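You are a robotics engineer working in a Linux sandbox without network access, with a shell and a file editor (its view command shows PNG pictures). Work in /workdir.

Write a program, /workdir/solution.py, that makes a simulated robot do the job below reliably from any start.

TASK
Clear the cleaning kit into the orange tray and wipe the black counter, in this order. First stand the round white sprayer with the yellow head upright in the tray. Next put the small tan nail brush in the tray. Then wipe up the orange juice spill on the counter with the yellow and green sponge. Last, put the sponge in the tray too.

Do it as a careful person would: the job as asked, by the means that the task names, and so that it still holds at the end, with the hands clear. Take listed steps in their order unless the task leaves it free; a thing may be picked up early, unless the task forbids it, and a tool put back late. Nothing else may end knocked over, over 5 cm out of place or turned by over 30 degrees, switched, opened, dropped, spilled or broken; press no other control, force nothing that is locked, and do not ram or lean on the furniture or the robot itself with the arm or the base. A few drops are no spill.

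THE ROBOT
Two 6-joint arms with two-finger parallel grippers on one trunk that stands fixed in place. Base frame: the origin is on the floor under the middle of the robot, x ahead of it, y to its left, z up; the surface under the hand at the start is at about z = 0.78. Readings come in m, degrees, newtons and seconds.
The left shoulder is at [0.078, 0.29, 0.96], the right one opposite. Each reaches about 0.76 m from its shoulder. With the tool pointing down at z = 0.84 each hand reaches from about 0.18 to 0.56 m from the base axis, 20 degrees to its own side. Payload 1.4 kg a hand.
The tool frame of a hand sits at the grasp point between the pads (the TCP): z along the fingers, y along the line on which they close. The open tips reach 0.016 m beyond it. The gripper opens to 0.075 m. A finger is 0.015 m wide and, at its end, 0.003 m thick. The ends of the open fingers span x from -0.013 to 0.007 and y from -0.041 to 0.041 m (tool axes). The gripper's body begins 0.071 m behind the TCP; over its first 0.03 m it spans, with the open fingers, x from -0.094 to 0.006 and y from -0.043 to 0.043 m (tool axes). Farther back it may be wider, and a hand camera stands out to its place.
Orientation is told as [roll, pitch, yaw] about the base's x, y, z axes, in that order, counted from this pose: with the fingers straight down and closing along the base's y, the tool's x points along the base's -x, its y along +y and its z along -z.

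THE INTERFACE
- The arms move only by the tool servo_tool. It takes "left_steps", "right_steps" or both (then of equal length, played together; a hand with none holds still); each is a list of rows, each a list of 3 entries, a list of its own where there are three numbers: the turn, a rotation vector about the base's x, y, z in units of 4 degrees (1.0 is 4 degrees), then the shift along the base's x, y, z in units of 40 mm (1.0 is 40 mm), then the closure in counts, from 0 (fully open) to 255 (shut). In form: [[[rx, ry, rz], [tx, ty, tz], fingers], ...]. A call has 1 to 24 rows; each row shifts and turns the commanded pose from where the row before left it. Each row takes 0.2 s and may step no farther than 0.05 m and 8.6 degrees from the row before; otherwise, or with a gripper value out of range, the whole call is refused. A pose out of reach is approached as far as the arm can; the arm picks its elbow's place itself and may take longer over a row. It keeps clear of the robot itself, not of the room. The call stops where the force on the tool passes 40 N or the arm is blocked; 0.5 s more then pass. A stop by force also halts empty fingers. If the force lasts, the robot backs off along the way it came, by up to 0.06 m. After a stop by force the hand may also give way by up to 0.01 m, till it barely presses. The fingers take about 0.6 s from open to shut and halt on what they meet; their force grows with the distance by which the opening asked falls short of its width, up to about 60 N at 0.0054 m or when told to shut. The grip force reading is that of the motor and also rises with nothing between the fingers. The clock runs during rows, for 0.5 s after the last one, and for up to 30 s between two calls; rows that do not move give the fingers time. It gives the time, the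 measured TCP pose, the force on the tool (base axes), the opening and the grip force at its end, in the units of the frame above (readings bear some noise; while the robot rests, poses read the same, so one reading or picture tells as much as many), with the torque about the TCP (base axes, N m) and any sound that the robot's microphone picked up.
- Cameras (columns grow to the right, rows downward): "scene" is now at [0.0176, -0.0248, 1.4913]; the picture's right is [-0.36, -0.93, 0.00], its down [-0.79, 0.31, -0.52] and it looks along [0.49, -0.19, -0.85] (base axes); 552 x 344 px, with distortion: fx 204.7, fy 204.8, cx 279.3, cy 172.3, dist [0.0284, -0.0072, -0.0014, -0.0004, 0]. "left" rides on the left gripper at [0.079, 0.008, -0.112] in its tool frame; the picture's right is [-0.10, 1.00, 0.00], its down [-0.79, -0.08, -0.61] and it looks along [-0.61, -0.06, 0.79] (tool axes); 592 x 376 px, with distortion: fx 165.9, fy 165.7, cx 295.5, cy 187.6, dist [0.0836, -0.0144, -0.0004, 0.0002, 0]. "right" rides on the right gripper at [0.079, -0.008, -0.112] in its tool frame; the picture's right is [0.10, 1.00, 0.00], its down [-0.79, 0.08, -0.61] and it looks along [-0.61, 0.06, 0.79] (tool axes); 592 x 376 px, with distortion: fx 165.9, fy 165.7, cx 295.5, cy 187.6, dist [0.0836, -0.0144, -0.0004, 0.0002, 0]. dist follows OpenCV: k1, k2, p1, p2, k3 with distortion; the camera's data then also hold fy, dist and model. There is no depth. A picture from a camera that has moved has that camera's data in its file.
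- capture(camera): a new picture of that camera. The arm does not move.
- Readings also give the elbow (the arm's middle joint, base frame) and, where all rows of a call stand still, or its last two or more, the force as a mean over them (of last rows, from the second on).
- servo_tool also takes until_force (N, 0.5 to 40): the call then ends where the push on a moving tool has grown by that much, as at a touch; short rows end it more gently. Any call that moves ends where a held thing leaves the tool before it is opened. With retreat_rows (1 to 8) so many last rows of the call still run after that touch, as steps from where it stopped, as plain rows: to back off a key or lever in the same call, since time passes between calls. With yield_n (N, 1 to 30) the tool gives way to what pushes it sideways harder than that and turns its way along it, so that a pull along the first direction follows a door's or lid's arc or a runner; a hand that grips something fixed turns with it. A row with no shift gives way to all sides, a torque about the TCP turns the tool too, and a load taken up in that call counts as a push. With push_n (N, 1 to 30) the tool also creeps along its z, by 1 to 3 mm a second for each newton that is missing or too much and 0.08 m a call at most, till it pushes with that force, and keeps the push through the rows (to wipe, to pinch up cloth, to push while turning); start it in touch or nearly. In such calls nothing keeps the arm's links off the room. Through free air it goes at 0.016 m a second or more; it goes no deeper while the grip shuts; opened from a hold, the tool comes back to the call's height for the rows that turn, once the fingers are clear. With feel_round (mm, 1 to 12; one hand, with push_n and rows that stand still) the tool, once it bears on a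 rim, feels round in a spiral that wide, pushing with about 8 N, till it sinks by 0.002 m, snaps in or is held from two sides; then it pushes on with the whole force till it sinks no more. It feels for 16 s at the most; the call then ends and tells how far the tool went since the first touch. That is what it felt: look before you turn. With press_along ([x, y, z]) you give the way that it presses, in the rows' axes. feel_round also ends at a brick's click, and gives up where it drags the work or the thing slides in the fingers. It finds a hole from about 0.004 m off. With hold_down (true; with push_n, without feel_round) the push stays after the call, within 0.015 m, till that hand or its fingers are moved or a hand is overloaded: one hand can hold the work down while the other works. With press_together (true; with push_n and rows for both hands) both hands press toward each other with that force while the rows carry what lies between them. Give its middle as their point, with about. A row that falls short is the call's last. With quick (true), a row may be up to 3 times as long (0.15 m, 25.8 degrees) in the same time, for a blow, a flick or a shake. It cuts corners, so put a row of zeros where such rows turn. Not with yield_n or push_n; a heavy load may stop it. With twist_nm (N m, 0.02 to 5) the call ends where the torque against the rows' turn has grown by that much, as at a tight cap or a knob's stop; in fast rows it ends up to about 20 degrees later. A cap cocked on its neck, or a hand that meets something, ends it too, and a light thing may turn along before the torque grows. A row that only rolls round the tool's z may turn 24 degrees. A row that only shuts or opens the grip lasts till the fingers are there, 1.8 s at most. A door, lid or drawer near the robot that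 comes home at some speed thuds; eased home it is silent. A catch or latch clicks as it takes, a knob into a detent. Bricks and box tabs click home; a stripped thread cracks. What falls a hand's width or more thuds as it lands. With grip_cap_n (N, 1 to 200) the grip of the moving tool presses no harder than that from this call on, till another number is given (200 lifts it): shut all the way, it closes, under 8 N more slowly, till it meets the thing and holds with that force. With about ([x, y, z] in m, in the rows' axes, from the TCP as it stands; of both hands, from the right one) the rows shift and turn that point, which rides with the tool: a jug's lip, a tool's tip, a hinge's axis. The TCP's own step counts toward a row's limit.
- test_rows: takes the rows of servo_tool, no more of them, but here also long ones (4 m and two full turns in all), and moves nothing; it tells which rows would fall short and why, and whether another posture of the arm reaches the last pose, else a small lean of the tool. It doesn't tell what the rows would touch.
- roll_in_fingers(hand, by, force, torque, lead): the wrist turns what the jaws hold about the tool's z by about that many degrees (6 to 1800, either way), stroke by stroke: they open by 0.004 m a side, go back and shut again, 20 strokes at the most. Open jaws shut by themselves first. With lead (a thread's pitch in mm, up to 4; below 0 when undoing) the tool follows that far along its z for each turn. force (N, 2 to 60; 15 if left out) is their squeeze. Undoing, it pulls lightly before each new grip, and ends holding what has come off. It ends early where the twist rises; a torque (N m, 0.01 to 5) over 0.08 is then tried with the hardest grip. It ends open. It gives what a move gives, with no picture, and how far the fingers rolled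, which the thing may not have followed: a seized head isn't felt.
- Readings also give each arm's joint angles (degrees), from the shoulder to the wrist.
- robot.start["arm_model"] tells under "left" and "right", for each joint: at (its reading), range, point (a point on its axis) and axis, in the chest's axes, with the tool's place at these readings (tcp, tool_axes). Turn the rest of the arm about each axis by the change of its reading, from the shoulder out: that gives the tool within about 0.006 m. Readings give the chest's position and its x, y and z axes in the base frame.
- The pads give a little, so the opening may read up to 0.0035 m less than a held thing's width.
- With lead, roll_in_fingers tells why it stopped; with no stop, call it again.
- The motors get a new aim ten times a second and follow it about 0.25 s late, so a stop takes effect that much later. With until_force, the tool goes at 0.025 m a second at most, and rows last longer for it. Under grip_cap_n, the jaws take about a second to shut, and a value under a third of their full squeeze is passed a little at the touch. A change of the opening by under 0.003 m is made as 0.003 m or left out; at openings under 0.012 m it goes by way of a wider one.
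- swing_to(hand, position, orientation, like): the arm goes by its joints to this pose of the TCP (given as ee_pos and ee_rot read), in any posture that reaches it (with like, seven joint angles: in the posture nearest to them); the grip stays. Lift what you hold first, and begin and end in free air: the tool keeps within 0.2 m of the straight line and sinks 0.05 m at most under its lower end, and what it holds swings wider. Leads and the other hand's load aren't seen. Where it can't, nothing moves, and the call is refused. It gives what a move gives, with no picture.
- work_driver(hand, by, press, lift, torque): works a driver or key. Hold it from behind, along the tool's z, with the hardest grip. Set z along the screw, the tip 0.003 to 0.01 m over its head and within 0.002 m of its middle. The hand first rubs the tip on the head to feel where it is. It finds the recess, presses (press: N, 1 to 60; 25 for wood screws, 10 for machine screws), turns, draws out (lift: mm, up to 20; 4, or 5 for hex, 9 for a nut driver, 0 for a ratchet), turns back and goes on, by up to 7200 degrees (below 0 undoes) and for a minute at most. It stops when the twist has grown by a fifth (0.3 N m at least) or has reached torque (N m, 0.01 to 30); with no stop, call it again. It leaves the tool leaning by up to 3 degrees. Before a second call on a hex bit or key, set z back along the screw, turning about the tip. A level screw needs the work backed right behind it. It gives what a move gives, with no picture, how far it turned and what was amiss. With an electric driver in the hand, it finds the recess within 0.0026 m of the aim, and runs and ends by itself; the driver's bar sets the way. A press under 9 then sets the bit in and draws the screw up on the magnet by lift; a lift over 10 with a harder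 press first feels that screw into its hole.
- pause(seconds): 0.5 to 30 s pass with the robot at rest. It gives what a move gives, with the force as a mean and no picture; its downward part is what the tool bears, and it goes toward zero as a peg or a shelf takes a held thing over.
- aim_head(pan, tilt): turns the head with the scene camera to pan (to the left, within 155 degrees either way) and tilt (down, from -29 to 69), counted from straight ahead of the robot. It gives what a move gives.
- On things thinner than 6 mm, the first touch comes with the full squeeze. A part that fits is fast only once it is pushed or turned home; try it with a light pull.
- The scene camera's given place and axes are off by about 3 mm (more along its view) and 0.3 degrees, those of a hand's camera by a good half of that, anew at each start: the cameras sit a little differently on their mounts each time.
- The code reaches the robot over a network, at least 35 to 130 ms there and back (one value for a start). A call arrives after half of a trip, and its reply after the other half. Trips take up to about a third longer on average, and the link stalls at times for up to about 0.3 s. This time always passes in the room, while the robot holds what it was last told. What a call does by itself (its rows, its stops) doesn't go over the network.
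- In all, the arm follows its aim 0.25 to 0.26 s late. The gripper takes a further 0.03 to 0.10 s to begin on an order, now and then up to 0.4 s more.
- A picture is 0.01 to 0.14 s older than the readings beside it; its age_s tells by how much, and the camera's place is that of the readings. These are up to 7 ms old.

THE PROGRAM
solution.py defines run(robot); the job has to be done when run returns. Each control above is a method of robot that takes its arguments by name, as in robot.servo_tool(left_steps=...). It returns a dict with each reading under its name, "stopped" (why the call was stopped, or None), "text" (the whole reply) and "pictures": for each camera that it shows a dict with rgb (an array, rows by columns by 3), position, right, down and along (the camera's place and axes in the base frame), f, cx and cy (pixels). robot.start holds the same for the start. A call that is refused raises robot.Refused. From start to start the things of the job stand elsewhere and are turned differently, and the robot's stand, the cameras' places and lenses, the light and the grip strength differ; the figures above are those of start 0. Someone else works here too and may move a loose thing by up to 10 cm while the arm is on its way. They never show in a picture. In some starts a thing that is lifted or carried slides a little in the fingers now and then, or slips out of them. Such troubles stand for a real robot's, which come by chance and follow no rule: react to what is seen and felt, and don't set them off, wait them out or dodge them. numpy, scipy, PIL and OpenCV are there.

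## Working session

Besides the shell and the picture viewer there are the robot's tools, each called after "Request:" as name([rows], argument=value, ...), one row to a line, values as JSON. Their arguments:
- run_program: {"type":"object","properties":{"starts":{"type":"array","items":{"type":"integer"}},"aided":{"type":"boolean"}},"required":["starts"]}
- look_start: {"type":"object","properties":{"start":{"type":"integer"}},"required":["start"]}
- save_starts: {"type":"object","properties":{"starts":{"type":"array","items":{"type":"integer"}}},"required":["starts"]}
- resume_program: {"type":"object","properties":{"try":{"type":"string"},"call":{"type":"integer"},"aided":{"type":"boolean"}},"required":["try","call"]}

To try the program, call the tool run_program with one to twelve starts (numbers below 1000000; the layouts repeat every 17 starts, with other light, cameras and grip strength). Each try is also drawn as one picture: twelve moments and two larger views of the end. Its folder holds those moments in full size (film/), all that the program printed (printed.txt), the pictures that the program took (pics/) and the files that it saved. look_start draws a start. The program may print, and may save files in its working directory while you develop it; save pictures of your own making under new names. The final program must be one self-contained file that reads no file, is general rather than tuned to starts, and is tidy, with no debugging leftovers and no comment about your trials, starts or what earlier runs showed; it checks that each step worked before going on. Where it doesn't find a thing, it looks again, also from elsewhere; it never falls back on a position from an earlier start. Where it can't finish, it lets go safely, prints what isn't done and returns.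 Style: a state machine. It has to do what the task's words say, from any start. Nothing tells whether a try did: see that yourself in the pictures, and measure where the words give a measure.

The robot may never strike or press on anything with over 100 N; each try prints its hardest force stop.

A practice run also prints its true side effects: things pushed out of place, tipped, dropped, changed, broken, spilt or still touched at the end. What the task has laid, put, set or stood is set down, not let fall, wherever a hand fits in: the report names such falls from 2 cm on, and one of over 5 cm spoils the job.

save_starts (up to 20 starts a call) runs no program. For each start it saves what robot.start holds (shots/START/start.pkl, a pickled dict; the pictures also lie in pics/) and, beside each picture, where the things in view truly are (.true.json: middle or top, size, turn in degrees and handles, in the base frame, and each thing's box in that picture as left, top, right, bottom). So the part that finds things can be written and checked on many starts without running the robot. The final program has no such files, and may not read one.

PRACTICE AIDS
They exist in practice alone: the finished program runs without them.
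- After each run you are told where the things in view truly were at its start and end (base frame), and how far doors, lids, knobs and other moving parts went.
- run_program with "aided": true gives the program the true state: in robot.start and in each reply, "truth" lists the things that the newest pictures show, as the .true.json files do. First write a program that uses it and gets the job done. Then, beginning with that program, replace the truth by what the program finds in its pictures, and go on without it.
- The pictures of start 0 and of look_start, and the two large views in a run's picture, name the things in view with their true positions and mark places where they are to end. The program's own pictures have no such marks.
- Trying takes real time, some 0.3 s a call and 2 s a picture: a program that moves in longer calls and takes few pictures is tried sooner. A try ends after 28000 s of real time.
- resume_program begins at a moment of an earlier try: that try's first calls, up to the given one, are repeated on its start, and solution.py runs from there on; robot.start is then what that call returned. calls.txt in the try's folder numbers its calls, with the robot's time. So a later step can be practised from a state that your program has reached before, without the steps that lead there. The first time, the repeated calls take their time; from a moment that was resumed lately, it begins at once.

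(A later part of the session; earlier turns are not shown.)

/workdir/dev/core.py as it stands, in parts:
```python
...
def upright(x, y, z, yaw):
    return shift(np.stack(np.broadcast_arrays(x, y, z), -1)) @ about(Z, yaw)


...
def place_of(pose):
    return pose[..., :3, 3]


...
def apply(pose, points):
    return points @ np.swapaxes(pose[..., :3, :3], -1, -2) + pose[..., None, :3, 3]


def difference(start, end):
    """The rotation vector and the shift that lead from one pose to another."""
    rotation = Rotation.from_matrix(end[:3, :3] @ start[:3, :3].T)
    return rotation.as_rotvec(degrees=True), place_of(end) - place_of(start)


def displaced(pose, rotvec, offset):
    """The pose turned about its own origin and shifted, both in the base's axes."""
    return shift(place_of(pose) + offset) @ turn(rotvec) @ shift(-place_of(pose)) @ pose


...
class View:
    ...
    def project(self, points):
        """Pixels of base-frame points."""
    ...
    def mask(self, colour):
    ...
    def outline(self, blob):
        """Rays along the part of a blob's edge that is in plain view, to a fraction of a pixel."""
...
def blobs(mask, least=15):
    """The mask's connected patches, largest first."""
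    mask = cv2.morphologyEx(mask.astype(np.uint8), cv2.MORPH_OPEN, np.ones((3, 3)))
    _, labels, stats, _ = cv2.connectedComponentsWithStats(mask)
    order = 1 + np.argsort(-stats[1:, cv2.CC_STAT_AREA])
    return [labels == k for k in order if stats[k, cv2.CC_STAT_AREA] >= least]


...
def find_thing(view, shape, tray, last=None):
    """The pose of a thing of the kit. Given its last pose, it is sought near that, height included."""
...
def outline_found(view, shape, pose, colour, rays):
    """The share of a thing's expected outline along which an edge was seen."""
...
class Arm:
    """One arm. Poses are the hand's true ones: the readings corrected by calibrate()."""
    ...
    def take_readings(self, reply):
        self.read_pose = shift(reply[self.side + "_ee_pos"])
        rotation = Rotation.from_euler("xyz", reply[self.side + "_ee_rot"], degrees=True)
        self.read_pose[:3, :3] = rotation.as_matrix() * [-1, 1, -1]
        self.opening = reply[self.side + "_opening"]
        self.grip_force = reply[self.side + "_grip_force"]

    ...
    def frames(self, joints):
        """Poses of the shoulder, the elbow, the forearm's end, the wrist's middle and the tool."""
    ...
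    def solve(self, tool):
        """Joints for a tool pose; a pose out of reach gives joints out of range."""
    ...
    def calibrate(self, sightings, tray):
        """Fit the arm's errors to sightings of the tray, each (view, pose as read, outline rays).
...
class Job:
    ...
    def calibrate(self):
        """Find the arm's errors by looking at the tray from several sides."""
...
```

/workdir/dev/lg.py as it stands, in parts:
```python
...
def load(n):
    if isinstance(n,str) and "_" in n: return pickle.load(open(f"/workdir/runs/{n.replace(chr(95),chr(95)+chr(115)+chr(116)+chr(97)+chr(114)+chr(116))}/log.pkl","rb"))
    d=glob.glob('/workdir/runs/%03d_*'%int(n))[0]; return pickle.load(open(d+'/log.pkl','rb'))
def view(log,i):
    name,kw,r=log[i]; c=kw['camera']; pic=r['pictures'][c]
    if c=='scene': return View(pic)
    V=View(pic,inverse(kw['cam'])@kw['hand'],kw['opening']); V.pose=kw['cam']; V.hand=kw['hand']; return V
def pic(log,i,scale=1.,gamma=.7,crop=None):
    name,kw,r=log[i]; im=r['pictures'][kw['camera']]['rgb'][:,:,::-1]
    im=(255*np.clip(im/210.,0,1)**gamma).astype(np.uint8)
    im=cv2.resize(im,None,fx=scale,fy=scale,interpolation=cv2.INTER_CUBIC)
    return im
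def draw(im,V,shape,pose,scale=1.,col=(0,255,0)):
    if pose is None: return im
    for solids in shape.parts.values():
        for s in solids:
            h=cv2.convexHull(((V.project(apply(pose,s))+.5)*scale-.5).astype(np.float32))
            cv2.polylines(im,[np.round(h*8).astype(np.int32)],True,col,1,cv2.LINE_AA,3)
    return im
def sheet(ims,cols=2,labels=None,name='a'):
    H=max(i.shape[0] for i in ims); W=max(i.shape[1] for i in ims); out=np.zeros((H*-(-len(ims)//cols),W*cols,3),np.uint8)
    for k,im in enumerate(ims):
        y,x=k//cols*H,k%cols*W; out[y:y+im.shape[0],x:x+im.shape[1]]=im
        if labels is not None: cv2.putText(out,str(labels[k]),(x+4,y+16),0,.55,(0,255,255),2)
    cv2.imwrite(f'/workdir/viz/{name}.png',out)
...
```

```bash
cd /workdir; python3 - <<'E'
import sys; sys.path.insert(0,'dev')
from lg import *
a=load('014_2'); b=load('014_6')
ims=[];lab=[]
for log,ids in((a,(73,77,87)),(b,(77,82,95))):
    for i in ids:
        V=view(log,i); im=pic(log,i)
        if log[i][1]['camera']=='left':
            p=find_thing(V,Sponge,upright(.4,0,.78,0),upright(.6,.22,.78,0)); draw(im,V,Sponge,p); print(i,p is not None and place_of(p), place_of(V.hand), log[i][1]['errors'])
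        ims.append(im); lab.append(i)
sheet(ims,3,lab)
E
```

```text
73 [0.6126 0.1886 0.7843] [0.5817 0.1747 0.8789] (array([ 0.244 ,  0.034 , -0.0601, -4.3462, -0.9742,  1.8558]), array([-0.0247,  0.0069, -0.0017]))
77 [0.6152 0.1903 0.7832] [0.5976 0.1779 0.8485] (array([ 0.244 ,  0.034 , -0.0601, -4.3462, -0.9742,  1.8558]), array([-0.0247,  0.0069, -0.0017]))
77 [0.5717 0.2655 0.7802] [0.5649 0.2959 0.8739] (array([-0.4838,  0.1093, -0.0621, -2.3015,  0.1747,  0.5955]), array([-0.0132,  0.0062, -0.0027]))
82 [0.5716 0.2643 0.7787] [0.5661 0.2879 0.8372] (array([-0.4838,  0.1093, -0.0621, -2.3015,  0.1747,  0.5955]), array([-0.0132,  0.0062, -0.0027]))
95 False [0.5719 0.2916 0.8754] (array([-0.4838,  0.1093, -0.0621, -2.3015,  0.1747,  0.5955]), array([-0.0132,  0.0062, -0.0027]))
```

View /workdir/viz/a.png

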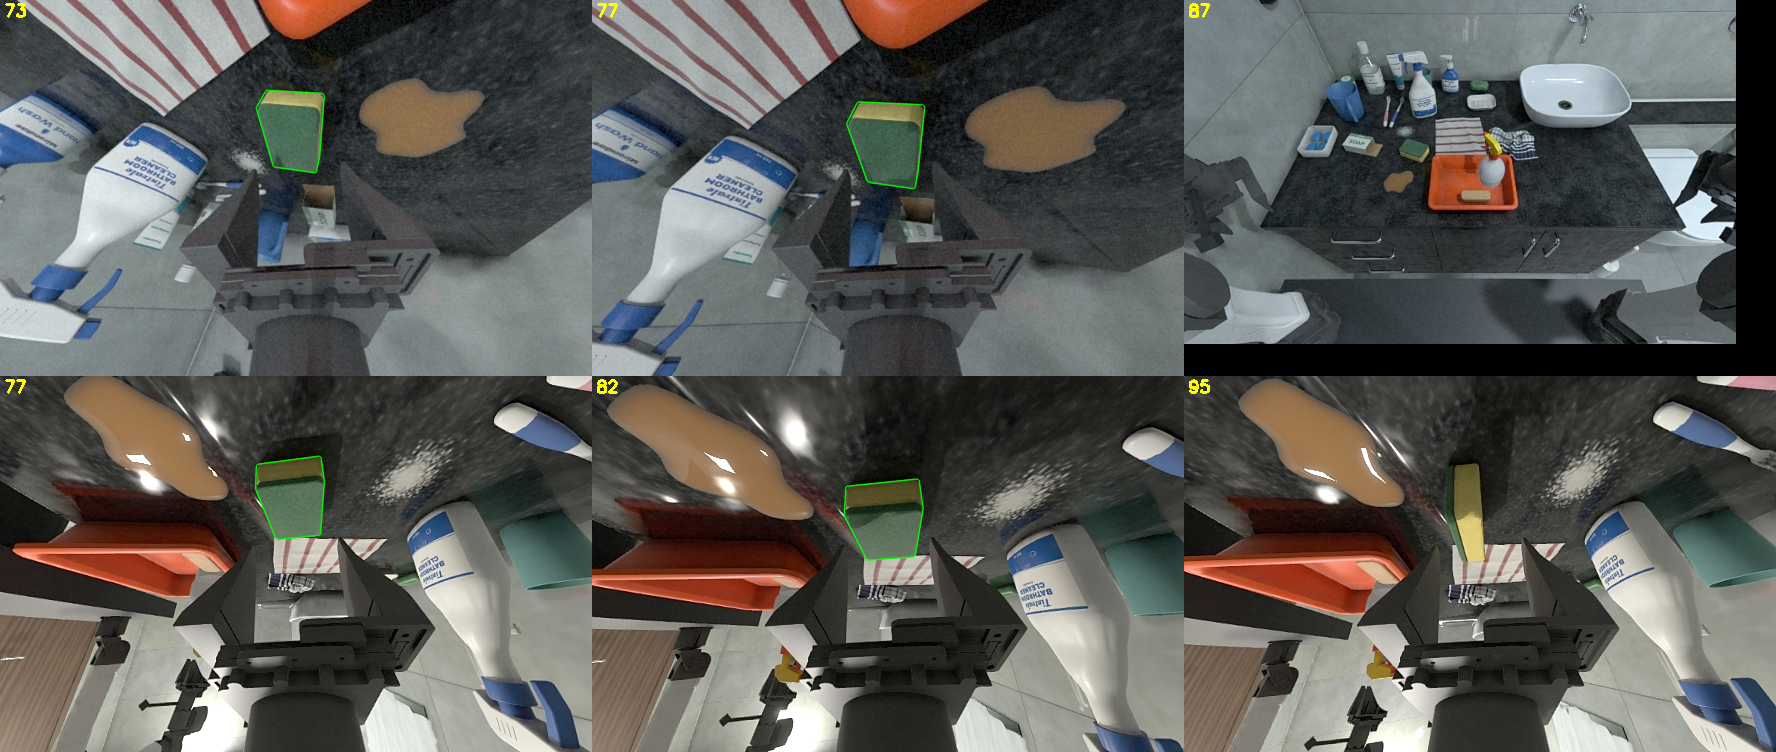

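```bash
cd /workdir; cat > dev/t30.py <<'E'
import sys; sys.path.insert(0,'/workdir/dev')
from lg import *
def series(run,side):
    log=load(run)
    class R: start=log[0][2]
    A=Arm(R,side); cmd=A.read_pose.copy(); out=[]
    for i,(n,kw,r) in enumerate(log):
        if n=='servo_tool' and side+'_steps' in kw:
            path=[cmd]
            for rot,tr,_ in kw[side+'_steps']:
                cmd=displaced(cmd,np.array(rot)*4,np.array(tr)*.04); path.append(cmd)
            A.take_readings(r)
            out.append(dict(i=i,qc=A.solve(np.array(path)),q=A.solve(A.read_pose),stop=r['stopped'],oor='out of reach' in r['text'],F=r[side+'_wrist_force'],T=r[side+'_wrist_torque'],d=place_of(cmd-A.read_pose),qr=np.delete(r[side+'_joint angles'],2),grip=r[side+'_grip_force']))
    return A,out
if __name__=='__main__':
    A,out=series(sys.argv[1],sys.argv[2])
    np.set_printoptions(precision=1,suppress=True,linewidth=200,sign=' ',floatmode='fixed')
    last=None
    for o in out:
        print('%3d'%o['i'],'dq',o['qc'][-1]-o['qc'][0],'lag',o['qc'][-1]-o['q'],'mm',1000*o['d'],'F',np.array(o['F']),'S' if o['stop'] else '','OOR' if o['oor'] else '')
E
python3 dev/t30.py 014_6 left | head -60
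```

```text
  2 dq [-44.4 -17.0   8.9  -3.9  -0.3  -4.2] lag [ 0.1 -0.1 -0.2  0.0 -0.1  0.0] mm [ 1.0 -0.3  1.4] F [ 2.2  2.5  1.8]  
 38 dq [ 63.1  26.1 -23.2   1.4  -6.6 -40.3] lag [ 0.3  0.5 -0.5  0.0 -0.2 -0.1] mm [ 1.1 -2.7 -0.8] F [-6.9  3.7 -5.1]  
 39 dq [10.5  4.3 -3.9  0.3 -1.1 -6.7] lag [ 0.3  1.0 -1.1  0.4 -0.0 -0.2] mm [ 1.4 -3.3 -1.4] F [-1.5  1.3 -1.0]  
 41 dq [ 2.8 -2.1  3.7 -4.6  7.4 47.0] lag [ 0.2 -0.6  0.2 -0.1  0.4  0.4] mm [-0.9 -0.3  2.7] F [ 3.5 -2.3  1.4]  
 43 dq [ 2.4  1.7 -3.6  4.8  8.2 47.6] lag [ 0.3  0.4 -0.4  0.3  0.2  0.6] mm [-0.5 -1.9 -0.6] F [-3.1  3.1 -2.5]  
 46 dq [ 0.0  0.0  0.0  0.0  0.0  0.0] lag [ 0.4  0.4 -0.4  0.3  0.3  0.2] mm [-0.6 -1.7 -0.6] F [-0.6  1.1  0.1]  
 47 dq [-35.4 -33.2  66.8 -44.5  -7.5 -47.2] lag [ 0.1 -0.4  0.4 -0.1 -0.2 -0.1] mm [-1.1 -0.8 -0.1] F [ 2.7 -1.0  0.6]  
 49 dq [-1.8  5.1  3.7 -9.0 -1.6 -2.7] lag [-0.3  0.4  0.5 -0.3 -0.5 -0.5] mm [-2.7  0.3 -3.5] F [ 0.0 -0.8  3.1]  
 50 dq [-0.3  0.9  0.2 -0.3 -0.1 -0.4] lag [-0.2  0.0  0.4 -0.2 -0.2 -0.4] mm [-1.9  0.7 -1.7] F [-3.5  0.9 -0.7]  
 51 dq [ 0.1 -0.4 -0.1  0.1  0.3  0.2] lag [ 0.0 -0.3  0.3 -0.0  0.2 -0.0] mm [-1.0  0.6 -0.1] F [ 0.6 -0.8  0.1]  
 53 dq [  0.3   8.6   1.4 -10.2   0.3   0.3] lag [ 0.2  0.0  0.8 -0.6  0.2  0.2] mm [-3.1 -0.6 -2.7] F [ 0.3 -0.6  0.8]  
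 54 dq [ 0.3  0.4  0.5 -0.7  0.1  0.4] lag [ 0.3  0.3  0.4 -0.3  0.2  0.5] mm [-2.3 -1.2 -2.3] F [-0.6  0.7  3.1]  
 55 dq [ 0.0  0.0  0.0  0.0  0.0  0.0] lag [ 0.3  0.3  0.4 -0.3  0.2  0.4] mm [-2.4 -1.1 -2.4] F [-1.3  0.7  2.5]  
 56 dq [ 0.0 -4.6 -2.6  7.2  0.0  0.0] lag [ 0.4 -0.8 -0.4  0.4  0.2  0.5] mm [ 2.8 -1.7  4.4] F [ 0.1 -0.7 -2.7]  
 58 dq [ 22.6  28.7 -55.9  35.8 -17.4 -56.2] lag [ 0.2  0.5  0.4 -0.4 -0.2 -0.3] mm [-1.2 -1.4 -5.2] F [ 0.2  1.5  1.9]  
 61 dq [  0.5   4.2   8.5 -11.9   0.3  -0.2] lag [ 0.3  0.7  0.3 -0.4  0.1 -0.1] mm [-2.6 -1.2 -5.8] F [ 0.6  0.3  1.8]  
 63 dq [ 0.2  1.2  1.4 -2.4  0.3  0.3] lag [ 0.2  0.2  0.2 -0.3  0.0  0.2] mm [-1.5 -0.8 -2.6] F [-6.0  2.6  1.2]  
 65 dq [-0.1 -0.6 -0.0  0.0  0.0  0.2] lag [ 0.0 -0.3 -0.2  0.2 -0.1 -0.1] mm [ 0.8 -1.0  2.7] F [ 5.3 -1.0 -1.8]  
 66 dq [-0.3 -0.3 -0.5  0.5 -0.1 -0.4] lag [-0.1 -0.7 -0.3 -0.3 -0.0 -0.1] mm [ 4.6 -1.4  5.8] F [-4.3  1.7 -1.5]  
 67 dq [-0.1 -0.4 -0.1 -0.5  0.1  0.1] lag [-0.0 -1.0 -0.4 -0.3  0.0  0.1] mm [ 5.3 -2.2  8.4] F [-3.8  1.1 -2.1]  
 68 dq [ 0.1  1.3  1.5 -3.2  0.1  0.2] lag [ 0.1  0.3  0.3 -0.6  0.1  0.3] mm [-0.7 -0.0 -3.3] F [ 0.3 -0.4  0.9]  
 69 dq [ 0.0  0.0  0.0  0.0  0.0  0.0] lag [ 0.1  0.3  0.3 -0.5  0.1  0.3] mm [-0.6 -0.0 -3.3] F [ 0.8  0.5  2.0]  
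 70 dq [-3.0 -7.9 -3.4 12.3 -0.6 -3.1] lag [-0.1 -0.5 -0.7  0.3 -0.4 -0.0] mm [ 2.6 -1.3  6.1] F [ 1.1 -0.4 -2.7]  
 71 dq [-49.3 -27.4   2.0  24.2  16.3  54.8] lag [-0.1 -0.6  0.1  0.2  0.2  0.3] mm [-1.9 -0.1  2.2] F [ 2.2  0.7 -1.2]  
 72 dq [-8.2 -4.5  0.3  4.1  2.7  9.2] lag [-0.2 -0.6  0.2  0.2  0.3  0.2] mm [-2.7 -0.0  1.3] F [ 1.2  1.8  0.4]  
 74 dq [ 0.0  0.0  0.0  0.0  0.0  0.0] lag [-0.3 -0.5  0.2  0.1 -0.0 -0.2] mm [-2.4 -0.1  1.2] F [-0.3  0.4 -2.1]  
 75 dq [ 28.1  55.4 -47.6  -1.9 -26.5 -69.9] lag [ 0.0  0.2  0.8 -1.1 -0.3 -0.3] mm [ 1.8 -1.0 -4.8] F [-8.6 -1.6 -1.6]  
 76 dq [  4.7   9.1  -7.6  -0.5  -4.4 -11.7] lag [ 0.2  0.3  1.0 -1.1 -0.4 -0.1] mm [ 0.8 -2.5 -6.4] F [ 0.8  0.9  0.8]  
 78 dq [ 0.8 -0.6  8.9 -9.2 -0.2  1.9] lag [ 0.3 -0.0  1.5 -1.1 -0.1  0.5] mm [-2.4 -3.5 -6.5] F [ 2.0  0.3  1.5]  
 79 dq [ 0.2 -0.5  1.0 -0.4  0.5  0.6] lag [ 0.3 -0.4  1.0 -0.6  0.3  0.4] mm [-1.6 -2.2 -0.9] F [ 3.2  0.3  0.0]  
 80 dq [-0.0 -0.5 -0.4  0.5  0.4 -0.0] lag [ 0.2 -0.8  0.5 -0.6  0.4  0.3] mm [ 1.6 -0.6  3.9] F [-3.9  0.2 -1.5]  
 81 dq [-0.1 -0.3 -0.5 -0.1  0.1 -0.1] lag [ 0.2 -1.3  1.0 -1.0  0.4  0.3] mm [ 2.1 -0.2  6.2] F [-9.8 -0.1 -0.9]  
 83 dq [ 2.2  1.8  4.1 -7.2  0.2  2.3] lag [ 0.2  0.2  1.8 -1.6  0.4  0.2] mm [ -2.3  -0.6 -10.0] F [ 3.2  0.7  1.5]  
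 84 dq [ 0.0  1.8  0.2 -0.6  0.1 -0.1] lag [ 0.3  1.5 -0.5 -0.7  0.6  0.1] mm [  0.8  -0.8 -11.2] F [-6.8 -0.6  3.5]  
 85 dq [ 0.1  1.2 -2.1  0.9  0.2 -0.1] lag [ 0.2  1.3 -1.1 -0.5  0.8 -0.2] mm [ 3.9  0.9 -7.0] F [-6.8 -0.5  0.9]  
 86 dq [-0.1 -0.2 -0.5  0.1  0.2 -0.4] lag [ 0.0  0.6 -0.6  0.0  0.3 -0.4] mm [ 1.8  0.9 -2.4] F [-8.2 -0.7  0.7]  
 87 dq [ 0.0  0.0  0.0  0.0  0.0  0.0] lag [ 0.1  0.7 -0.5 -0.3  0.3 -0.2] mm [ 1.6  0.1 -4.0] F [-5.3 -0.3 -0.1]  
 88 dq [ 0.0  0.0  0.0  0.0  0.0  0.0] lag [ 0.1  0.6 -0.2 -0.6  0.2 -0.2] mm [ 1.8 -0.3 -4.2] F [-0.3  0.3  0.1]  
 89 dq [-3.8 -3.7 -6.9 12.6 -0.5 -4.2] lag [-0.1 -1.3  0.5 -0.5 -0.3 -0.4] mm [ 2.8  0.4  8.8] F [-7.9 -1.9 -2.2]  
 90 dq [-27.4 -53.9  42.8   5.7  26.3  69.4] lag [-0.1 -0.6  0.6  0.1  0.3  0.2] mm [-3.2 -0.7  0.4] F [ 5.4  3.2  4.1]  
 91 dq [-4.5 -9.0  7.4  0.8  4.3 11.7] lag [ 0.0 -0.4  0.5  0.3  0.4  0.6] mm [-3.1 -1.3 -0.5] F [ 3.1  2.4  3.4]  
 93 dq [ 0.0  0.0  0.0  0.0  0.0  0.0] lag [ 0.1 -0.5  0.5  0.2  0.4  0.6] mm [-3.0 -1.5 -0.4] F [ 2.4  1.2  1.9]  
 94 dq [ 34.8  63.8 -55.2  -5.1 -25.4 -79.0] lag [ 0.0  1.4 -1.4 -0.1 -0.1 -0.4] mm [ 3.9 -0.7 -5.7] F [-6.6  0.2 -0.4]  
 96 dq [ 0.0  0.0  0.0  0.0  0.0  0.0] lag [ 0.0  1.4 -1.4 -0.1 -0.1 -0.4] mm [ 3.9 -0.7 -5.7] F [-6.6  0.1 -1.3]  
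 97 dq [ -3.2   6.0 -11.3  10.2  -0.5  -3.4] lag [-0.1  1.3 -2.1  1.0 -0.1 -0.2] mm [ 1.0  0.7 -1.7] F [ 3.9  0.0  1.0]  
 98 dq [-28.3 -60.4  59.8  -6.3  20.8  70.4] lag [-0.0 -0.6  0.6 -0.2  0.4  0.3] mm [-2.1 -0.0  0.6] F [ 3.6  2.3  2.5]  
 99 dq [-4.7 -9.9  9.6 -0.9  3.5 11.7] lag [ 0.0 -0.2  0.2 -0.2  0.3  0.3] mm [-0.6  0.5  0.2] F [ 2.3  1.7  2.7]  
101 dq [ 0.0  0.0  0.0  0.0  0.0  0.0] lag [-0.0 -0.2  0.1 -0.1  0.3  0.3] mm [-0.6  0.6  0.3] F [ 2.9  1.0  1.7]  
102 dq [ 35.6  65.7 -60.9  -1.3 -24.5 -79.7] lag [-0.1  0.4  1.3 -1.1 -0.2 -0.5] mm [-0.2  0.8 -9.4] F [-2.9 -0.7  0.5]  
104 dq [ 0.0  0.0  0.0  0.0  0.0  0.0] lag [-0.1  0.4  1.2 -1.1 -0.2 -0.5] mm [-0.2  0.7 -9.3] F [-1.3 -0.9  1.4]  
105 dq [-3.2  2.9 -4.6  6.9 -0.4 -3.5] lag [-0.3  0.2  1.2 -0.6 -0.3 -0.4] mm [-1.8  1.4 -7.3] F [-0.1 -0.5  0.3]  
106 dq [-28.5 -59.5  58.0  -6.1  20.6  70.7] lag [-0.1 -0.6  0.5 -0.2  0.3  0.5] mm [-1.8 -0.3  0.9] F [ 4.8  3.9  3.7]  
107 dq [-4.8 -9.9  9.5 -0.9  3.5 11.7] lag [-0.2 -0.5  0.4 -0.1  0.5  0.5] mm [-2.2  0.5  0.1] F [ 2.9  1.8  2.1]  
109 dq [ 0.0  0.0  0.0  0.0  0.0  0.0] lag [-0.2 -0.4  0.4 -0.1  0.5  0.4] mm [-2.1  0.5  0.1] F [ 3.2  1.7  1.9]  
110 dq [ 36.5  65.6 -61.1  -0.9 -23.7 -78.9] lag [-0.2 -0.2  2.1 -1.9 -0.2 -0.4] mm [ 0.9  1.1 -7.6] F [-6.3 -0.6  0.4]  
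112 dq [ 0.0  0.0  0.0  0.0  0.0  0.0] lag [-0.2 -0.2  2.2 -2.0 -0.2 -0.4] mm [ 0.9  1.1 -7.7] F [-5.2 -0.4 -1.5]  
113 dq [-3.2  3.2 -5.2  6.9 -0.4 -3.5] lag [-0.3 -0.7  1.6 -1.0 -0.3 -0.5] mm [-0.0  1.4 -0.9] F [ 6.0  0.5  1.9]  
114 dq [-27.8 -58.4  55.0  -3.9  21.5  70.9] lag [ 0.1 -0.6  0.7 -0.1  0.6  0.6] mm [-2.8 -0.4 -0.2] F [ 3.2  1.1  2.8]  
115 dq [-4.6 -9.8  9.3 -0.7  3.6 11.8] lag [-0.2 -0.8  1.0 -0.5  0.4  0.3] mm [-2.9  0.2 -0.9] F [ 2.8  2.0  1.4]  
117 dq [ 0.0  0.0  0.0  0.0  0.0  0.0] lag [-0.2 -0.8  0.9 -0.5  0.4  0.3] mm [-2.9  0.2 -0.8] F [ 3.0  1.7  2.1]  
```

```bash
cd /workdir; cat > dev/t31.py <<'E'
import sys; sys.path.insert(0,'/workdir/dev')
from t30 import *
from scipy.optimize import least_squares
np.set_printoptions(precision=2,suppress=True,linewidth=200,sign=' ',floatmode='fixed')
def predict(o,prev,d,bias):
    q=prev+bias
    for qc in o['qc'][1:]: q=np.clip(q,qc-d,qc+d)
    return q-bias
for run in sys.argv[1:]:
    A,out=series(run,'left')
    k=next((k for k,o in enumerate(out) if o['stop'] or o['oor']),len(out)); out=out[:k]
    pairs=[(a,b) for a,b in zip(out,out[1:]) if np.abs(b['qc'][-1]-b['qc'][0]).max()>.01]
    def res(x,mode=0):
        r=[]
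        for a,b in pairs:
            if mode==1: p=a['q']+b['qc'][-1]-b['qc'][0]
            else: p=predict(b,a['q'],x[:6],x[6:12])
            rv,off=difference(A.frames(p)[-1],A.frames(b['q'])[-1]); r.append(np.r_[off*1000,rv*1.5])
        return np.array(r)
    f=least_squares(lambda x:res(x).ravel(),np.r_[np.full(6,.4),np.zeros(6)],loss='soft_l1',diff_step=1e-2)
    print(run,len(pairs),'d',f.x[:6],'b',f.x[6:],'\n   rms naive',res(f.x,1).std(0),'model',res(f.x).std(0), 'q-vs-read',np.abs([o['q']-o['qr'] for o in out]).max(0))
E
timeout 500 python3 dev/t31.py 014_6 014_3 014_10 014_11 014_12 014_14 014_15 014_16; sed -n 1,30p runs/014_start6/calls.txt | cut -c1-200 | head -8
```

```text
014_6 58 d [ 0.16  0.69  0.41  0.17  0.23  0.28] b [ 0.05  0.00  0.05 -0.13  0.11  0.06] 
   rms naive [ 2.37  1.56  5.59  0.58  0.91  0.59] model [ 1.29  0.97  1.98  0.23  0.52  0.19] q-vs-read [ 0.10  0.52  0.98  0.51  0.10  0.10]
014_3 22 d [ 0.17  0.50  0.45  0.39  0.30  0.32] b [ 0.03  0.22 -0.41  0.23  0.03 -0.09] 
   rms naive [ 2.20  1.47  4.59  0.56  0.95  0.59] model [ 1.21  0.96  1.79  0.22  0.41  0.22] q-vs-read [ 0.13  0.11  0.14  0.16  0.09  0.17]
014_10 55 d [ 0.14  0.76  0.36  0.30  0.25  0.19] b [ 0.01  0.04 -0.31 -0.03  0.07 -0.02] 
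   rms naive [ 4.28  2.12  7.54  0.74  1.86  0.40] model [ 2.50  1.24  2.43  0.43  0.90  0.18] q-vs-read [ 0.08  0.13  0.27  0.19  0.13  0.11]
014_11 45 d [ 0.18  0.66  0.39  0.23  0.32  0.26] b [-0.01 -0.01 -0.42  0.07 -0.04 -0.13] 
   rms naive [ 3.71  2.30  8.18  0.94  1.48  0.47] model [ 2.32  1.63  3.92  0.53  0.88  0.20] q-vs-read [ 0.08  0.15  0.27  0.18  0.10  0.13]
014_12 22 d [ 0.15  0.72  0.27  0.19  0.35  0.20] b [-0.05 -0.32  0.39 -0.42 -0.14 -0.13] 
   rms naive [ 2.54  1.60  6.28  0.70  1.14  0.34] model [ 1.06  0.81  1.99  0.33  0.44  0.23] q-vs-read [ 0.15  0.12  0.27  0.17  0.09  0.14]
014_14 38 d [ 0.19  0.70  0.34  0.23  0.11  0.15] b [-0.07 -0.09 -0.17 -0.03  0.06 -0.05] 
   rms naive [ 3.85  4.60  7.79  1.44  1.63  0.53] model [ 2.05  2.90  2.49  0.96  0.69  0.27] q-vs-read [ 0.10  0.12  0.16  0.16  0.09  0.13]
014_15 38 d [ 0.17  0.72  0.38  0.26  0.18  0.23] b [ 0.01 -0.02 -0.10 -0.04 -0.02 -0.04] 
   rms naive [ 6.73  3.29  8.72  1.14  2.53  0.68] model [ 4.59  2.14  3.87  0.74  1.60  0.33] q-vs-read [ 0.10  0.11  0.16  0.12  0.12  0.11]
014_16 25 d [ 0.23  0.63  0.23  0.28  0.32  0.34] b [ 0.05 -0.13  0.02 -0.11  0.02 -0.02] 
   rms naive [ 2.05  1.49  5.61  0.68  1.07  0.60] model [ 1.11  0.72  1.32  0.21  0.40  0.18] q-vs-read [ 0.07  0.11  0.20  0.15  0.08  0.08]
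1 2.8 s servo_tool
2 6.2 s servo_tool
3 7.4 s aim_head
4 7.5 s capture
5 12.6 s servo_tool
6 12.7 s capture
7 15.1 s servo_tool
8 15.1 s capture
```

```bash
cd /workdir; cat > dev/t32.py <<'E'
import sys; sys.path.insert(0,'/workdir/dev')
from t30 import *
from scipy.optimize import least_squares
np.set_printoptions(precision=2,suppress=True,linewidth=200,sign=' ',floatmode='fixed')
P=[]
for run in sys.argv[1:]:
  for side in('left','right'):
    A,out=series(run,side)
    k=next((k for k,o in enumerate(out) if o['stop'] or o['oor']),len(out)); out=out[:k]
    for a,b in zip(out,out[1:]):
        if np.abs(b['qc'][-1]-b['qc'][0]).max()>.01 and np.abs(b['qc'][-1]-b['qc'][0]).max()<15 and not(b['grip']>2 and b['F'][2]>2.5):
            fr=A.frames(b['q']); w=place_of(fr[-1]); r=np.linalg.norm((w-place_of(A.base))[:2]); r3=np.linalg.norm((w-place_of(fr[1]))[:2])
            qc=np.vstack([b['qc'],np.repeat(b['qc'][-1:],25-len(b['qc']),0)])
            J=np.array([np.r_[difference(fr[-1],A.frames(b['q']+.01*e)[-1])[1]*1e5,difference(fr[-1],A.frames(b['q']+.01*e)[-1])[0]*150] for e in np.eye(6)]).T
            P.append((a['q'],qc,b['q'],r,r3,J,run,side))
q0,qc,q1,r,r3,J=(np.array([p[k] for p in P]) for k in range(6)); print(len(P))
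def pred(d,b):
    q=q0+b
    for k in range(1,25): q=np.clip(q,qc[:,k]-d,qc[:,k]+d)
    return q-b
def err(q): return np.einsum('nij,nj->ni',J,q-q1)
print('naive',err(q0+qc[:,-1]-qc[:,0]).std(0))
def m1(x): return pred(x[:6],x[6:12])
def m2(x):
    d=np.tile(x[:6],(len(r),1)); d[:,1]+=x[12]*(r-.4); d[:,2]+=x[13]*(r3-.25); b=np.tile(x[6:12],(len(r),1)); b[:,1]+=x[14]*(r-.4)
    return pred(d,b)
def m3(x,g=None):   # slack state only from the last call's direction
    s=np.zeros_like(q0)
    return q0
for m,n in((m1,12),(m2,15)):
    f=least_squares(lambda x:err(m(x)).ravel(),np.r_[np.full(6,.4),np.full(n-6,.01)],loss='soft_l1',diff_step=1e-2)
    e=err(m(f.x)); print(f.x,'\n rms',e.std(0),'far',e[r>.48].std(0),'near',e[r<=.48].std(0))
lag=qc[:,-1]-q1; last=np.array([c[np.flatnonzero(np.abs(np.diff(c,axis=0)).max(1)>0)[-1]+1]-c[0] for c in qc])
for j in range(6):
    for lo,hi in((0,.33),(.33,.42),(.42,.5),(.5,1)):
        m=(r>lo)&(r<=hi); print(j,lo,'+ %.2f±%.2f'%(lag[m&(last[:,j]>2),j].mean(),lag[m&(last[:,j]>2),j].std()),' - %.2f±%.2f'%(lag[m&(last[:,j]<-2),j].mean(),lag[m&(last[:,j]<-2),j].std()),end=' | ')
    print()
E
timeout 500 python3 dev/t32.py 014_6 014_3 014_10 014_11 014_12 014_14 014_15 014_16 014_2 013_0 013_1 013_2 013_3 013_4 013_5 2>&1 | grep -v -i "warn\|ret = \|arrmean\|return"; grep -h -o "stopped in.*" runs/014_start2/trace.txt | head -3
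```

```text
  m=(r>lo)&(r<=hi); print(j,lo,'+ %.2f±%.2f'%(lag[m&(last[:,j]>2),j].mean(),lag[m&(last[:,j]>2),j].std()),' - %.2f±%.2f'%(lag[m&(last[:,j]<-2),j].mean(),lag[m&(last[:,j]<-2),j].std()),end=' | ')
460
naive [ 3.98  2.48  6.77  1.00  1.59  0.33]
[ 0.20  0.75  0.34  0.29  0.30  0.32  0.03 -0.04 -0.18 -0.04  0.04  0.04] 
 rms [ 2.02  1.16  2.65  0.46  0.86  0.23] far [ 1.77  0.90  2.91  0.33  0.78  0.21] near [ 2.16  1.30  2.46  0.52  0.90  0.25]
[ 0.20  0.65  0.45  0.36  0.30  0.31  0.03 -0.07 -0.19 -0.01  0.03  0.01  1.83 -3.05 -0.34] 
 rms [ 1.99  1.12  2.47  0.42  0.80  0.23] far [ 1.80  0.88  2.84  0.29  0.73  0.20] near [ 2.10  1.25  2.22  0.48  0.84  0.24]
0 0 + 0.21±0.11  - -0.13±0.12 | 0 0.33 + 0.21±0.12  - -0.20±0.15 | 0 0.42 + 0.19±0.22  - -0.18±0.08 | 0 0.5 + 0.22±0.03  - -0.18±0.07 | 
1 0 + 0.40±0.21  - -0.61±0.22 | 1 0.33 + 0.64±0.28  - -0.74±0.25 | 1 0.42 + 0.66±0.30  - -0.74±0.35 | 1 0.5 + 0.75±0.50  - -0.79±0.27 | 
2 0 + 0.43±0.26  - -0.62±0.28 | 2 0.33 + 0.12±0.43  - -0.68±0.45 | 2 0.42 + 0.06±0.53  - -0.54±0.44 | 2 0.5 + -0.05±0.91  - -0.43±1.06 | 
3 0 + 0.18±0.18  - -0.39±0.19 | 3 0.33 + 0.34±0.30  - -0.28±0.84 | 3 0.42 + 0.29±0.33  - -0.65±0.61 | 3 0.5 + 0.23±0.73  - -0.30±0.46 | 
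4 0 + 0.41±0.06  - nan±nan | 4 0.33 + nan±nan  - -0.11±0.35 | 4 0.42 + nan±nan  - -0.33±0.05 | 4 0.5 + nan±nan  - -0.38±0.00 | 
5 0 + 0.33±0.17  - -0.27±0.15 | 5 0.33 + 0.27±0.26  - -0.32±0.20 | 5 0.42 + 0.48±0.30  - -0.40±0.14 | 5 0.5 + 0.28±0.11  - -0.32±0.15 | 
stopped in row 2 (left hand): the held thing left the tool; the commanded pose is now the measured one ['stopped in row 2 (left hand): the held thing left the tool; the commanded pose is now the measured one']
```

```bash
cd /workdir; cat > dev/t33.py <<'E'
import sys; sys.path.insert(0,'/workdir/dev')
from lg import *
def cal(run,which=0,show=False):
    log=load(run); st=[(i,s) for i,e in enumerate(log) for s in e[1].get('states',[])]
    ks=[k for k,(i,s) in enumerate(st) if s[0]=='calibrate']
    if which>=len(ks): return
    k=ks[which]; snap=st[k][1][1]
    class R: start=log[0][2]
    A=Arm(R,snap['side']); S=[]; ids=[]
    for i in range(st[k][0]+1,st[k+1][0]+1):
        if log[i][0]=='capture' and log[i][1]['camera']!='scene':
            V=view(log,i); S+= [(V,V.hand,V.outline(p)) for p in blobs(V.mask('orange'),500)[:1]]; ids.append(i)
    T=snap['things']['Tray']
    import core; rf=core.robust_fit; G=[]
    def spy(*a): out=rf(*a); G.append(out); return out
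    core.robust_fit=spy; ok=A.calibrate(S,T); core.robust_fit=rf
    print(run,snap['side'],len(S),ok,'share %.2f'%np.mean(np.abs(G[0][1])<2),G[0][0].round(3),['%.2f'%outline_found(V,Tray,T,'orange',r) for V,_,r in S])
    if show:
        ims=[]
        for i,(V,_,r) in zip(ids,S):
            im=draw(pic(log,i),V,Tray,T)
            for u in V.project(apply(V.pose,r)): cv2.circle(im,tuple(np.round(u).astype(int)),1,(255,255,0),-1)
            ims.append(im)
        sheet(ims,3,ids)
if __name__=='__main__':
    cal(sys.argv[1],0,True)
    for r in sys.argv[2:]: cal(r,0); cal(r,1)
E
python3 dev/t33.py 014_13 014_2 014_3 014_6 014_10 014_11 014_12 014_14 014_15 014_16 013_0 013_1 013_4 013_5
```

```text
014_13 right 3 False share 0.42 [ 0.527  0.315  0.23   0.656 -0.873  2.448  0.003 -0.024 -0.013] ['0.52', '0.82', '0.73']
014_2 right 3 True share 0.99 [-0.202 -0.395 -0.134  0.512  1.018 -2.023 -0.002  0.004 -0.004] ['0.96', '1.00', '1.00']
014_2 left 3 True share 0.78 [ 0.244  0.034 -0.06  -4.346 -0.974  1.856 -0.014 -0.009  0.002] ['0.92', '0.91', '0.94']
014_3 right 3 True share 0.97 [ 0.36   0.26   0.15  -3.27   2.047  1.753 -0.     0.008 -0.003] ['1.00', '1.00', '0.91']
014_3 left 3 True share 0.77 [-0.28   0.409  0.151  2.527 -1.626  6.115 -0.005  0.02  -0.007] ['0.95', '0.96', '0.99']
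014_6 right 3 True share 1.00 [ 0.113 -0.056  0.043  1.823  1.777 -0.628  0.007  0.002 -0.006] ['1.00', '1.00', '1.00']
014_6 left 3 True share 0.71 [-0.484  0.109 -0.062 -2.301  0.175  0.595 -0.003  0.003 -0.003] ['0.99', '0.94', '0.93']
014_10 right 3 True share 0.98 [ 0.694 -0.176  0.085  1.793  1.152  4.407  0.004  0.003 -0.005] ['1.00', '1.00', '1.00']
014_10 left 3 True share 0.78 [-0.692 -0.246 -0.226 -0.441  1.126 -5.807  0.006  0.001 -0.001] ['0.91', '0.91', '0.94']
014_11 right 3 True share 0.98 [ 0.351 -0.09   0.058 -0.836  2.976  2.13   0.002 -0.006 -0.001] ['0.98', '0.99', '1.00']
014_11 left 3 True share 0.76 [ 0.586 -0.028 -0.18  -5.408  0.55  -2.858 -0.01  -0.021  0.002] ['0.90', '0.91', '0.95']
014_12 right 3 True share 0.97 [ 0.295  0.03   0.175  5.215  3.221 -2.348  0.008 -0.015 -0.007] ['0.96', '1.00', '0.98']
014_12 left 3 True share 0.80 [ 0.146  0.259  0.175  1.036  1.19  -2.985  0.001  0.003 -0.005] ['0.93', '0.92', '0.98']
014_14 right 3 True share 0.99 [ 0.322  0.1    0.188  3.162 -1.512  3.291  0.001 -0.008 -0.004] ['1.00', '1.00', '0.98']
014_14 left 3 True share 0.77 [ 0.342 -0.149 -0.018  0.433  0.45  -0.283  0.002 -0.003 -0.003] ['0.93', '0.93', '0.98']
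014_15 right 3 True share 0.99 [ 0.594 -0.164  0.05   1.919 -0.316  4.901  0.009 -0.007 -0.005] ['0.98', '1.00', '0.99']
014_15 left 3 True share 0.81 [-0.038 -0.156  0.109  4.711  1.878 -4.002  0.014  0.003 -0.009] ['0.93', '0.94', '0.99']
014_16 right 3 True share 0.98 [ 0.842  0.775  0.159 -0.052  1.557  3.926 -0.006 -0.011 -0.004] ['1.00', '0.95', '1.00']
014_16 left 3 True share 0.78 [-0.33  -0.11   0.015  0.402  1.67   1.539  0.001 -0.002 -0.001] ['0.92', '0.91', '0.95']
013_0 right 3 True share 0.99 [ 0.096 -0.009 -0.025 -1.001 -0.87   0.535  0.006  0.002 -0.001] ['1.00', '1.00', '1.00']
013_0 left 3 True share 0.77 [-0.343  0.117  0.256  1.159 -1.082  0.043  0.007  0.007 -0.006] ['0.96', '0.92', '0.92']
013_1 right 3 True share 0.99 [-0.073 -0.021  0.034  1.148  0.468  1.62   0.006 -0.    -0.005] ['0.98', '0.98', '1.00']
013_1 left 3 True share 0.72 [-0.444 -0.443 -0.03   3.189  0.434  1.198  0.009  0.006 -0.005] ['0.91', '0.95', '0.99']
013_4 right 3 True share 1.00 [-0.739  0.282 -0.004 -0.256 -0.766 -1.598  0.011  0.001 -0.004] ['1.00', '1.00', '0.98']
013_4 left 3 True share 0.74 [-0.995  0.104  0.077  2.47  -0.855 -2.635  0.009  0.013 -0.007] ['0.93', '0.93', '0.99']
013_5 right 3 True share 0.99 [ 0.763 -0.179  0.072 -0.212 -0.937 -0.463  0.008 -0.002 -0.001] ['0.98', '1.00', '1.00']
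013_5 left 3 True share 0.75 [ 0.138  0.079  0.046 -0.939  1.605 -1.265  0.006 -0.007 -0.003] ['0.91', '0.92', '0.95']
```

View /workdir/viz/a.png

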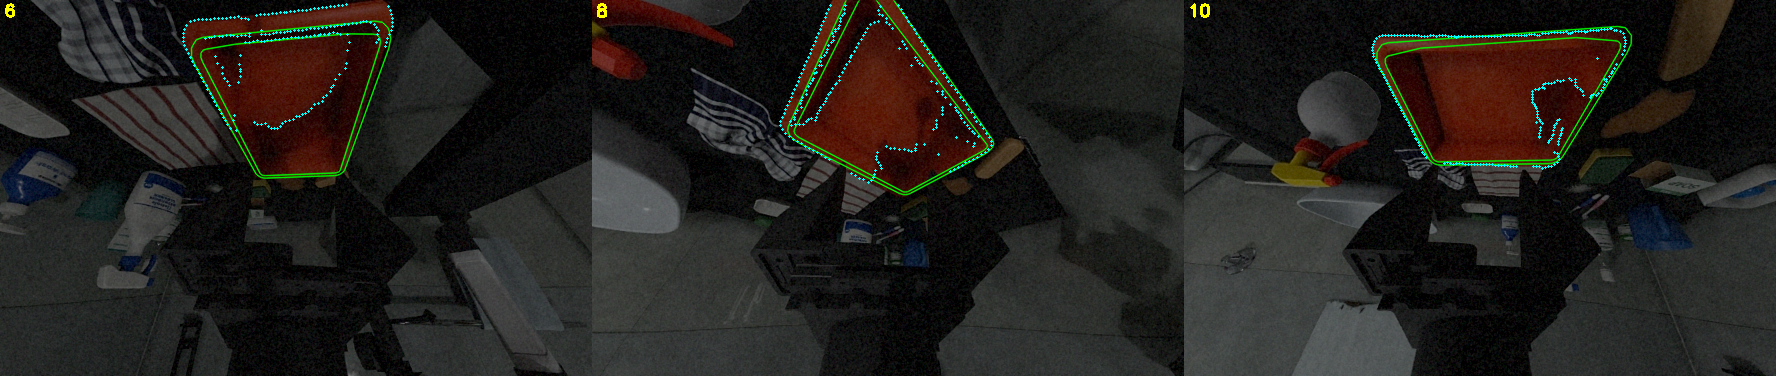

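```bash
cd /workdir; ls shots | sort -n | tr '\n' ' '; cat > dev/t34.py <<'E'
import sys,os; sys.path.insert(0,'/workdir/dev')
from lg import *
rows=[]
for s in sorted(map(int,os.listdir('/workdir/shots'))):
    st=pickle.load(open(f'/workdir/shots/{s}/start.pkl','rb')); o=[]
    for c in('scene','left','right'):
        im=np.asarray(st['pictures'][c]['rgb'],np.float32); g=im.mean(2)
        n=np.median(np.abs(im[...,1]-cv2.GaussianBlur(im[...,1],(0,0),1.2)))*1.6
        o+=[*np.percentile(g,(10,50,80,95)),n]
    rows.append([s]+o)
rows=np.array(rows)
np.set_printoptions(precision=0,suppress=True,linewidth=200,floatmode='fixed')
for r in rows[np.argsort(rows[:,[3,8,13]].min(1))][[0,1,2,3,4,5,6,len(rows)//2,-3,-2,-1]]: print(r)
print(np.percentile(rows,(0,10,50,90,100),axis=0))
E
python3 dev/t34.py
```

```text
0 1 2 3 4 5 6 7 8 9 10 11 12 13 14 15 16 17 18 19 20 21 22 23 24 25 26 27 28 29 30 31 32 33 [ 13.  15.  62.  94. 139.   2.  17.  61. 103. 127.   1.   1.  10.  23.  38.   2.]
[ 20.  13.  44.  93. 151.   2.   9.  37.  74. 109.   1.  19.  60. 100. 178.   1.]
[ 21.  18.  69.  97. 159.   1.  14.  50.  77. 102.   1.  18.  59.  97. 149.   1.]
[  4.  15.  62.  88. 139.   2.  12.  47.  85. 115.   1.  20.  63. 100. 154.   2.]
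[ 32.  10.  49.  86. 135.   3.  16.  58. 103. 142.   2.  20.  51. 111. 138.   2.]
[ 33.  20.  62. 103. 168.   2.  14.  54.  86. 113.   2.  18.  56.  94. 121.   1.]
[ 12.  11.  42.  87. 151.   3.  15.  51.  90. 129.   2.  21.  45. 120. 136.   2.]
[  2.  14.  53.  93. 153.   2.  16.  59. 103. 120.   3.  22.  60. 102. 146.   2.]
[ 10.  15.  66. 100. 144.   1.  17.  60. 109. 140.   2.  20.  57. 102. 131.   2.]
[ 29.  13.  48. 102. 151.   2.  15.  55. 103. 147.   2.  25.  48. 125. 148.   2.]
[ 17.  16.  67. 108. 174.   1.  17.  57. 110. 152.   1.  20.  47. 110. 127.   2.]
[[  0.   9.  42.  86. 131.   1.   9.  37.  74. 102.   1.   1.  10.  23.  38.   1.]
 [  3.  11.  44.  88. 139.   1.  13.  47.  87. 116.   1.  18.  41.  95. 128.   1.]
 [ 16.  14.  53.  96. 150.   2.  16.  55. 100. 133.   2.  20.  54. 102. 145.   2.]
 [ 30.  18.  69. 107. 168.   3.  18.  60. 109. 149.   3.  22.  64. 119. 175.   2.]
 [ 33.  26.  89. 128. 199.   3.  20.  67. 118. 152.   3.  25.  65. 125. 191.   3.]]
```

Request:
save_starts(starts=[200,201,202,203,204,205,206,207,208,209,210,211,212,213,214,215,216,217,218,219])

```text
shots/200: start.pkl, pics/000_scene.true.json, pics/000_right.true.json, pics/000_left.true.json
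shots/201: start.pkl, pics/000_scene.true.json, pics/000_right.true.json, pics/000_left.true.json
shots/202: start.pkl, pics/000_scene.true.json, pics/000_right.true.json, pics/000_left.true.json
shots/203: start.pkl, pics/000_scene.true.json, pics/000_right.true.json, pics/000_left.true.json
shots/204: start.pkl, pics/000_scene.true.json, pics/000_right.true.json, pics/000_left.true.json
shots/205: start.pkl, pics/000_scene.true.json, pics/000_right.true.json, pics/000_left.true.json
shots/206: start.pkl, pics/000_scene.true.json, pics/000_right.true.json, pics/000_left.true.json
shots/207: start.pkl, pics/000_scene.true.json, pics/000_right.true.json, pics/000_left.true.json
shots/208: start.pkl, pics/000_scene.true.json, pics/000_right.true.json, pics/000_left.true.json
shots/209: start.pkl, pics/000_scene.true.json, pics/000_right.true.json, pics/000_left.true.json
shots/210: start.pkl, pics/000_scene.true.json, pics/000_right.true.json, pics/000_left.true.json
shots/211: start.pkl, pics/000_scene.true.json, pics/000_right.true.json, pics/000_left.true.json
shots/212: start.pkl, pics/000_scene.true.json, pics/000_right.true.json, pics/000_left.true.json
shots/213: start.pkl, pics/000_scene.true.json, pics/000_right.true.json, pics/000_left.true.json
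shots/214: start.pkl, pics/000_scene.true.json, pics/000_right.true.json, pics/000_left.true.json
shots/215: start.pkl, pics/000_scene.true.json, pics/000_right.true.json, pics/000_left.true.json
shots/216: start.pkl, pics/000_scene.true.json, pics/000_right.true.json, pics/000_left.true.json
shots/217: start.pkl, pics/000_scene.true.json, pics/000_right.true.json, pics/000_left.true.json
shots/218: start.pkl, pics/000_scene.true.json, pics/000_right.true.json, pics/000_left.true.json
shots/219: start.pkl, pics/000_scene.true.json, pics/000_right.true.json, pics/000_left.true.json
```

Request:
save_starts(starts=[220,221,222,223,224,225,226,227,228,229,230,231,232,233,234,235,236,237,238,239])

```text
shots/220: start.pkl, pics/000_scene.true.json, pics/000_right.true.json, pics/000_left.true.json
shots/221: start.pkl, pics/000_scene.true.json, pics/000_right.true.json, pics/000_left.true.json
shots/222: start.pkl, pics/000_scene.true.json, pics/000_right.true.json, pics/000_left.true.json
shots/223: start.pkl, pics/000_scene.true.json, pics/000_right.true.json, pics/000_left.true.json
shots/224: start.pkl, pics/000_scene.true.json, pics/000_right.true.json, pics/000_left.true.json
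shots/225: start.pkl, pics/000_scene.true.json, pics/000_right.true.json, pics/000_left.true.json
shots/226: start.pkl, pics/000_scene.true.json, pics/000_right.true.json, pics/000_left.true.json
shots/227: start.pkl, pics/000_scene.true.json, pics/000_right.true.json, pics/000_left.true.json
shots/228: start.pkl, pics/000_scene.true.json, pics/000_right.true.json, pics/000_left.true.json
shots/229: start.pkl, pics/000_scene.true.json, pics/000_right.true.json, pics/000_left.true.json
shots/230: start.pkl, pics/000_scene.true.json, pics/000_right.true.json, pics/000_left.true.json
shots/231: start.pkl, pics/000_scene.true.json, pics/000_right.true.json, pics/000_left.true.json
shots/232: start.pkl, pics/000_scene.true.json, pics/000_right.true.json, pics/000_left.true.json
shots/233: start.pkl, pics/000_scene.true.json, pics/000_right.true.json, pics/000_left.true.json
shots/234: start.pkl, pics/000_scene.true.json, pics/000_right.true.json, pics/000_left.true.json
shots/235: start.pkl, pics/000_scene.true.json, pics/000_right.true.json, pics/000_left.true.json
shots/236: start.pkl, pics/000_scene.true.json, pics/000_right.true.json, pics/000_left.true.json
shots/237: start.pkl, pics/000_scene.true.json, pics/000_right.true.json, pics/000_left.true.json
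shots/238: start.pkl, pics/000_scene.true.json, pics/000_right.true.json, pics/000_left.true.json
shots/239: start.pkl, pics/000_scene.true.json, pics/000_right.true.json, pics/000_left.true.json
```

Request:
save_starts(starts=[240,241,242,243,244,245,246,247,248,249,250,251,252,253,254,255,256,257,258,259])

```text
shots/240: start.pkl, pics/000_scene.true.json, pics/000_right.true.json, pics/000_left.true.json
shots/241: start.pkl, pics/000_scene.true.json, pics/000_right.true.json, pics/000_left.true.json
shots/242: start.pkl, pics/000_scene.true.json, pics/000_right.true.json, pics/000_left.true.json
shots/243: start.pkl, pics/000_scene.true.json, pics/000_right.true.json, pics/000_left.true.json
shots/244: start.pkl, pics/000_scene.true.json, pics/000_right.true.json, pics/000_left.true.json
shots/245: start.pkl, pics/000_scene.true.json, pics/000_right.true.json, pics/000_left.true.json
shots/246: start.pkl, pics/000_scene.true.json, pics/000_right.true.json, pics/000_left.true.json
shots/247: start.pkl, pics/000_scene.true.json, pics/000_right.true.json, pics/000_left.true.json
shots/248: start.pkl, pics/000_scene.true.json, pics/000_right.true.json, pics/000_left.true.json
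shots/249: start.pkl, pics/000_scene.true.json, pics/000_right.true.json, pics/000_left.true.json
shots/250: start.pkl, pics/000_scene.true.json, pics/000_right.true.json, pics/000_left.true.json
shots/251: start.pkl, pics/000_scene.true.json, pics/000_right.true.json, pics/000_left.true.json
shots/252: start.pkl, pics/000_scene.true.json, pics/000_right.true.json, pics/000_left.true.json
shots/253: start.pkl, pics/000_scene.true.json, pics/000_right.true.json, pics/000_left.true.json
shots/254: start.pkl, pics/000_scene.true.json, pics/000_right.true.json, pics/000_left.true.json
shots/255: start.pkl, pics/000_scene.true.json, pics/000_right.true.json, pics/000_left.true.json
shots/256: start.pkl, pics/000_scene.true.json, pics/000_right.true.json, pics/000_left.true.json
shots/257: start.pkl, pics/000_scene.true.json, pics/000_right.true.json, pics/000_left.true.json
shots/258: start.pkl, pics/000_scene.true.json, pics/000_right.true.json, pics/000_left.true.json
shots/259: start.pkl, pics/000_scene.true.json, pics/000_right.true.json, pics/000_left.true.json
```

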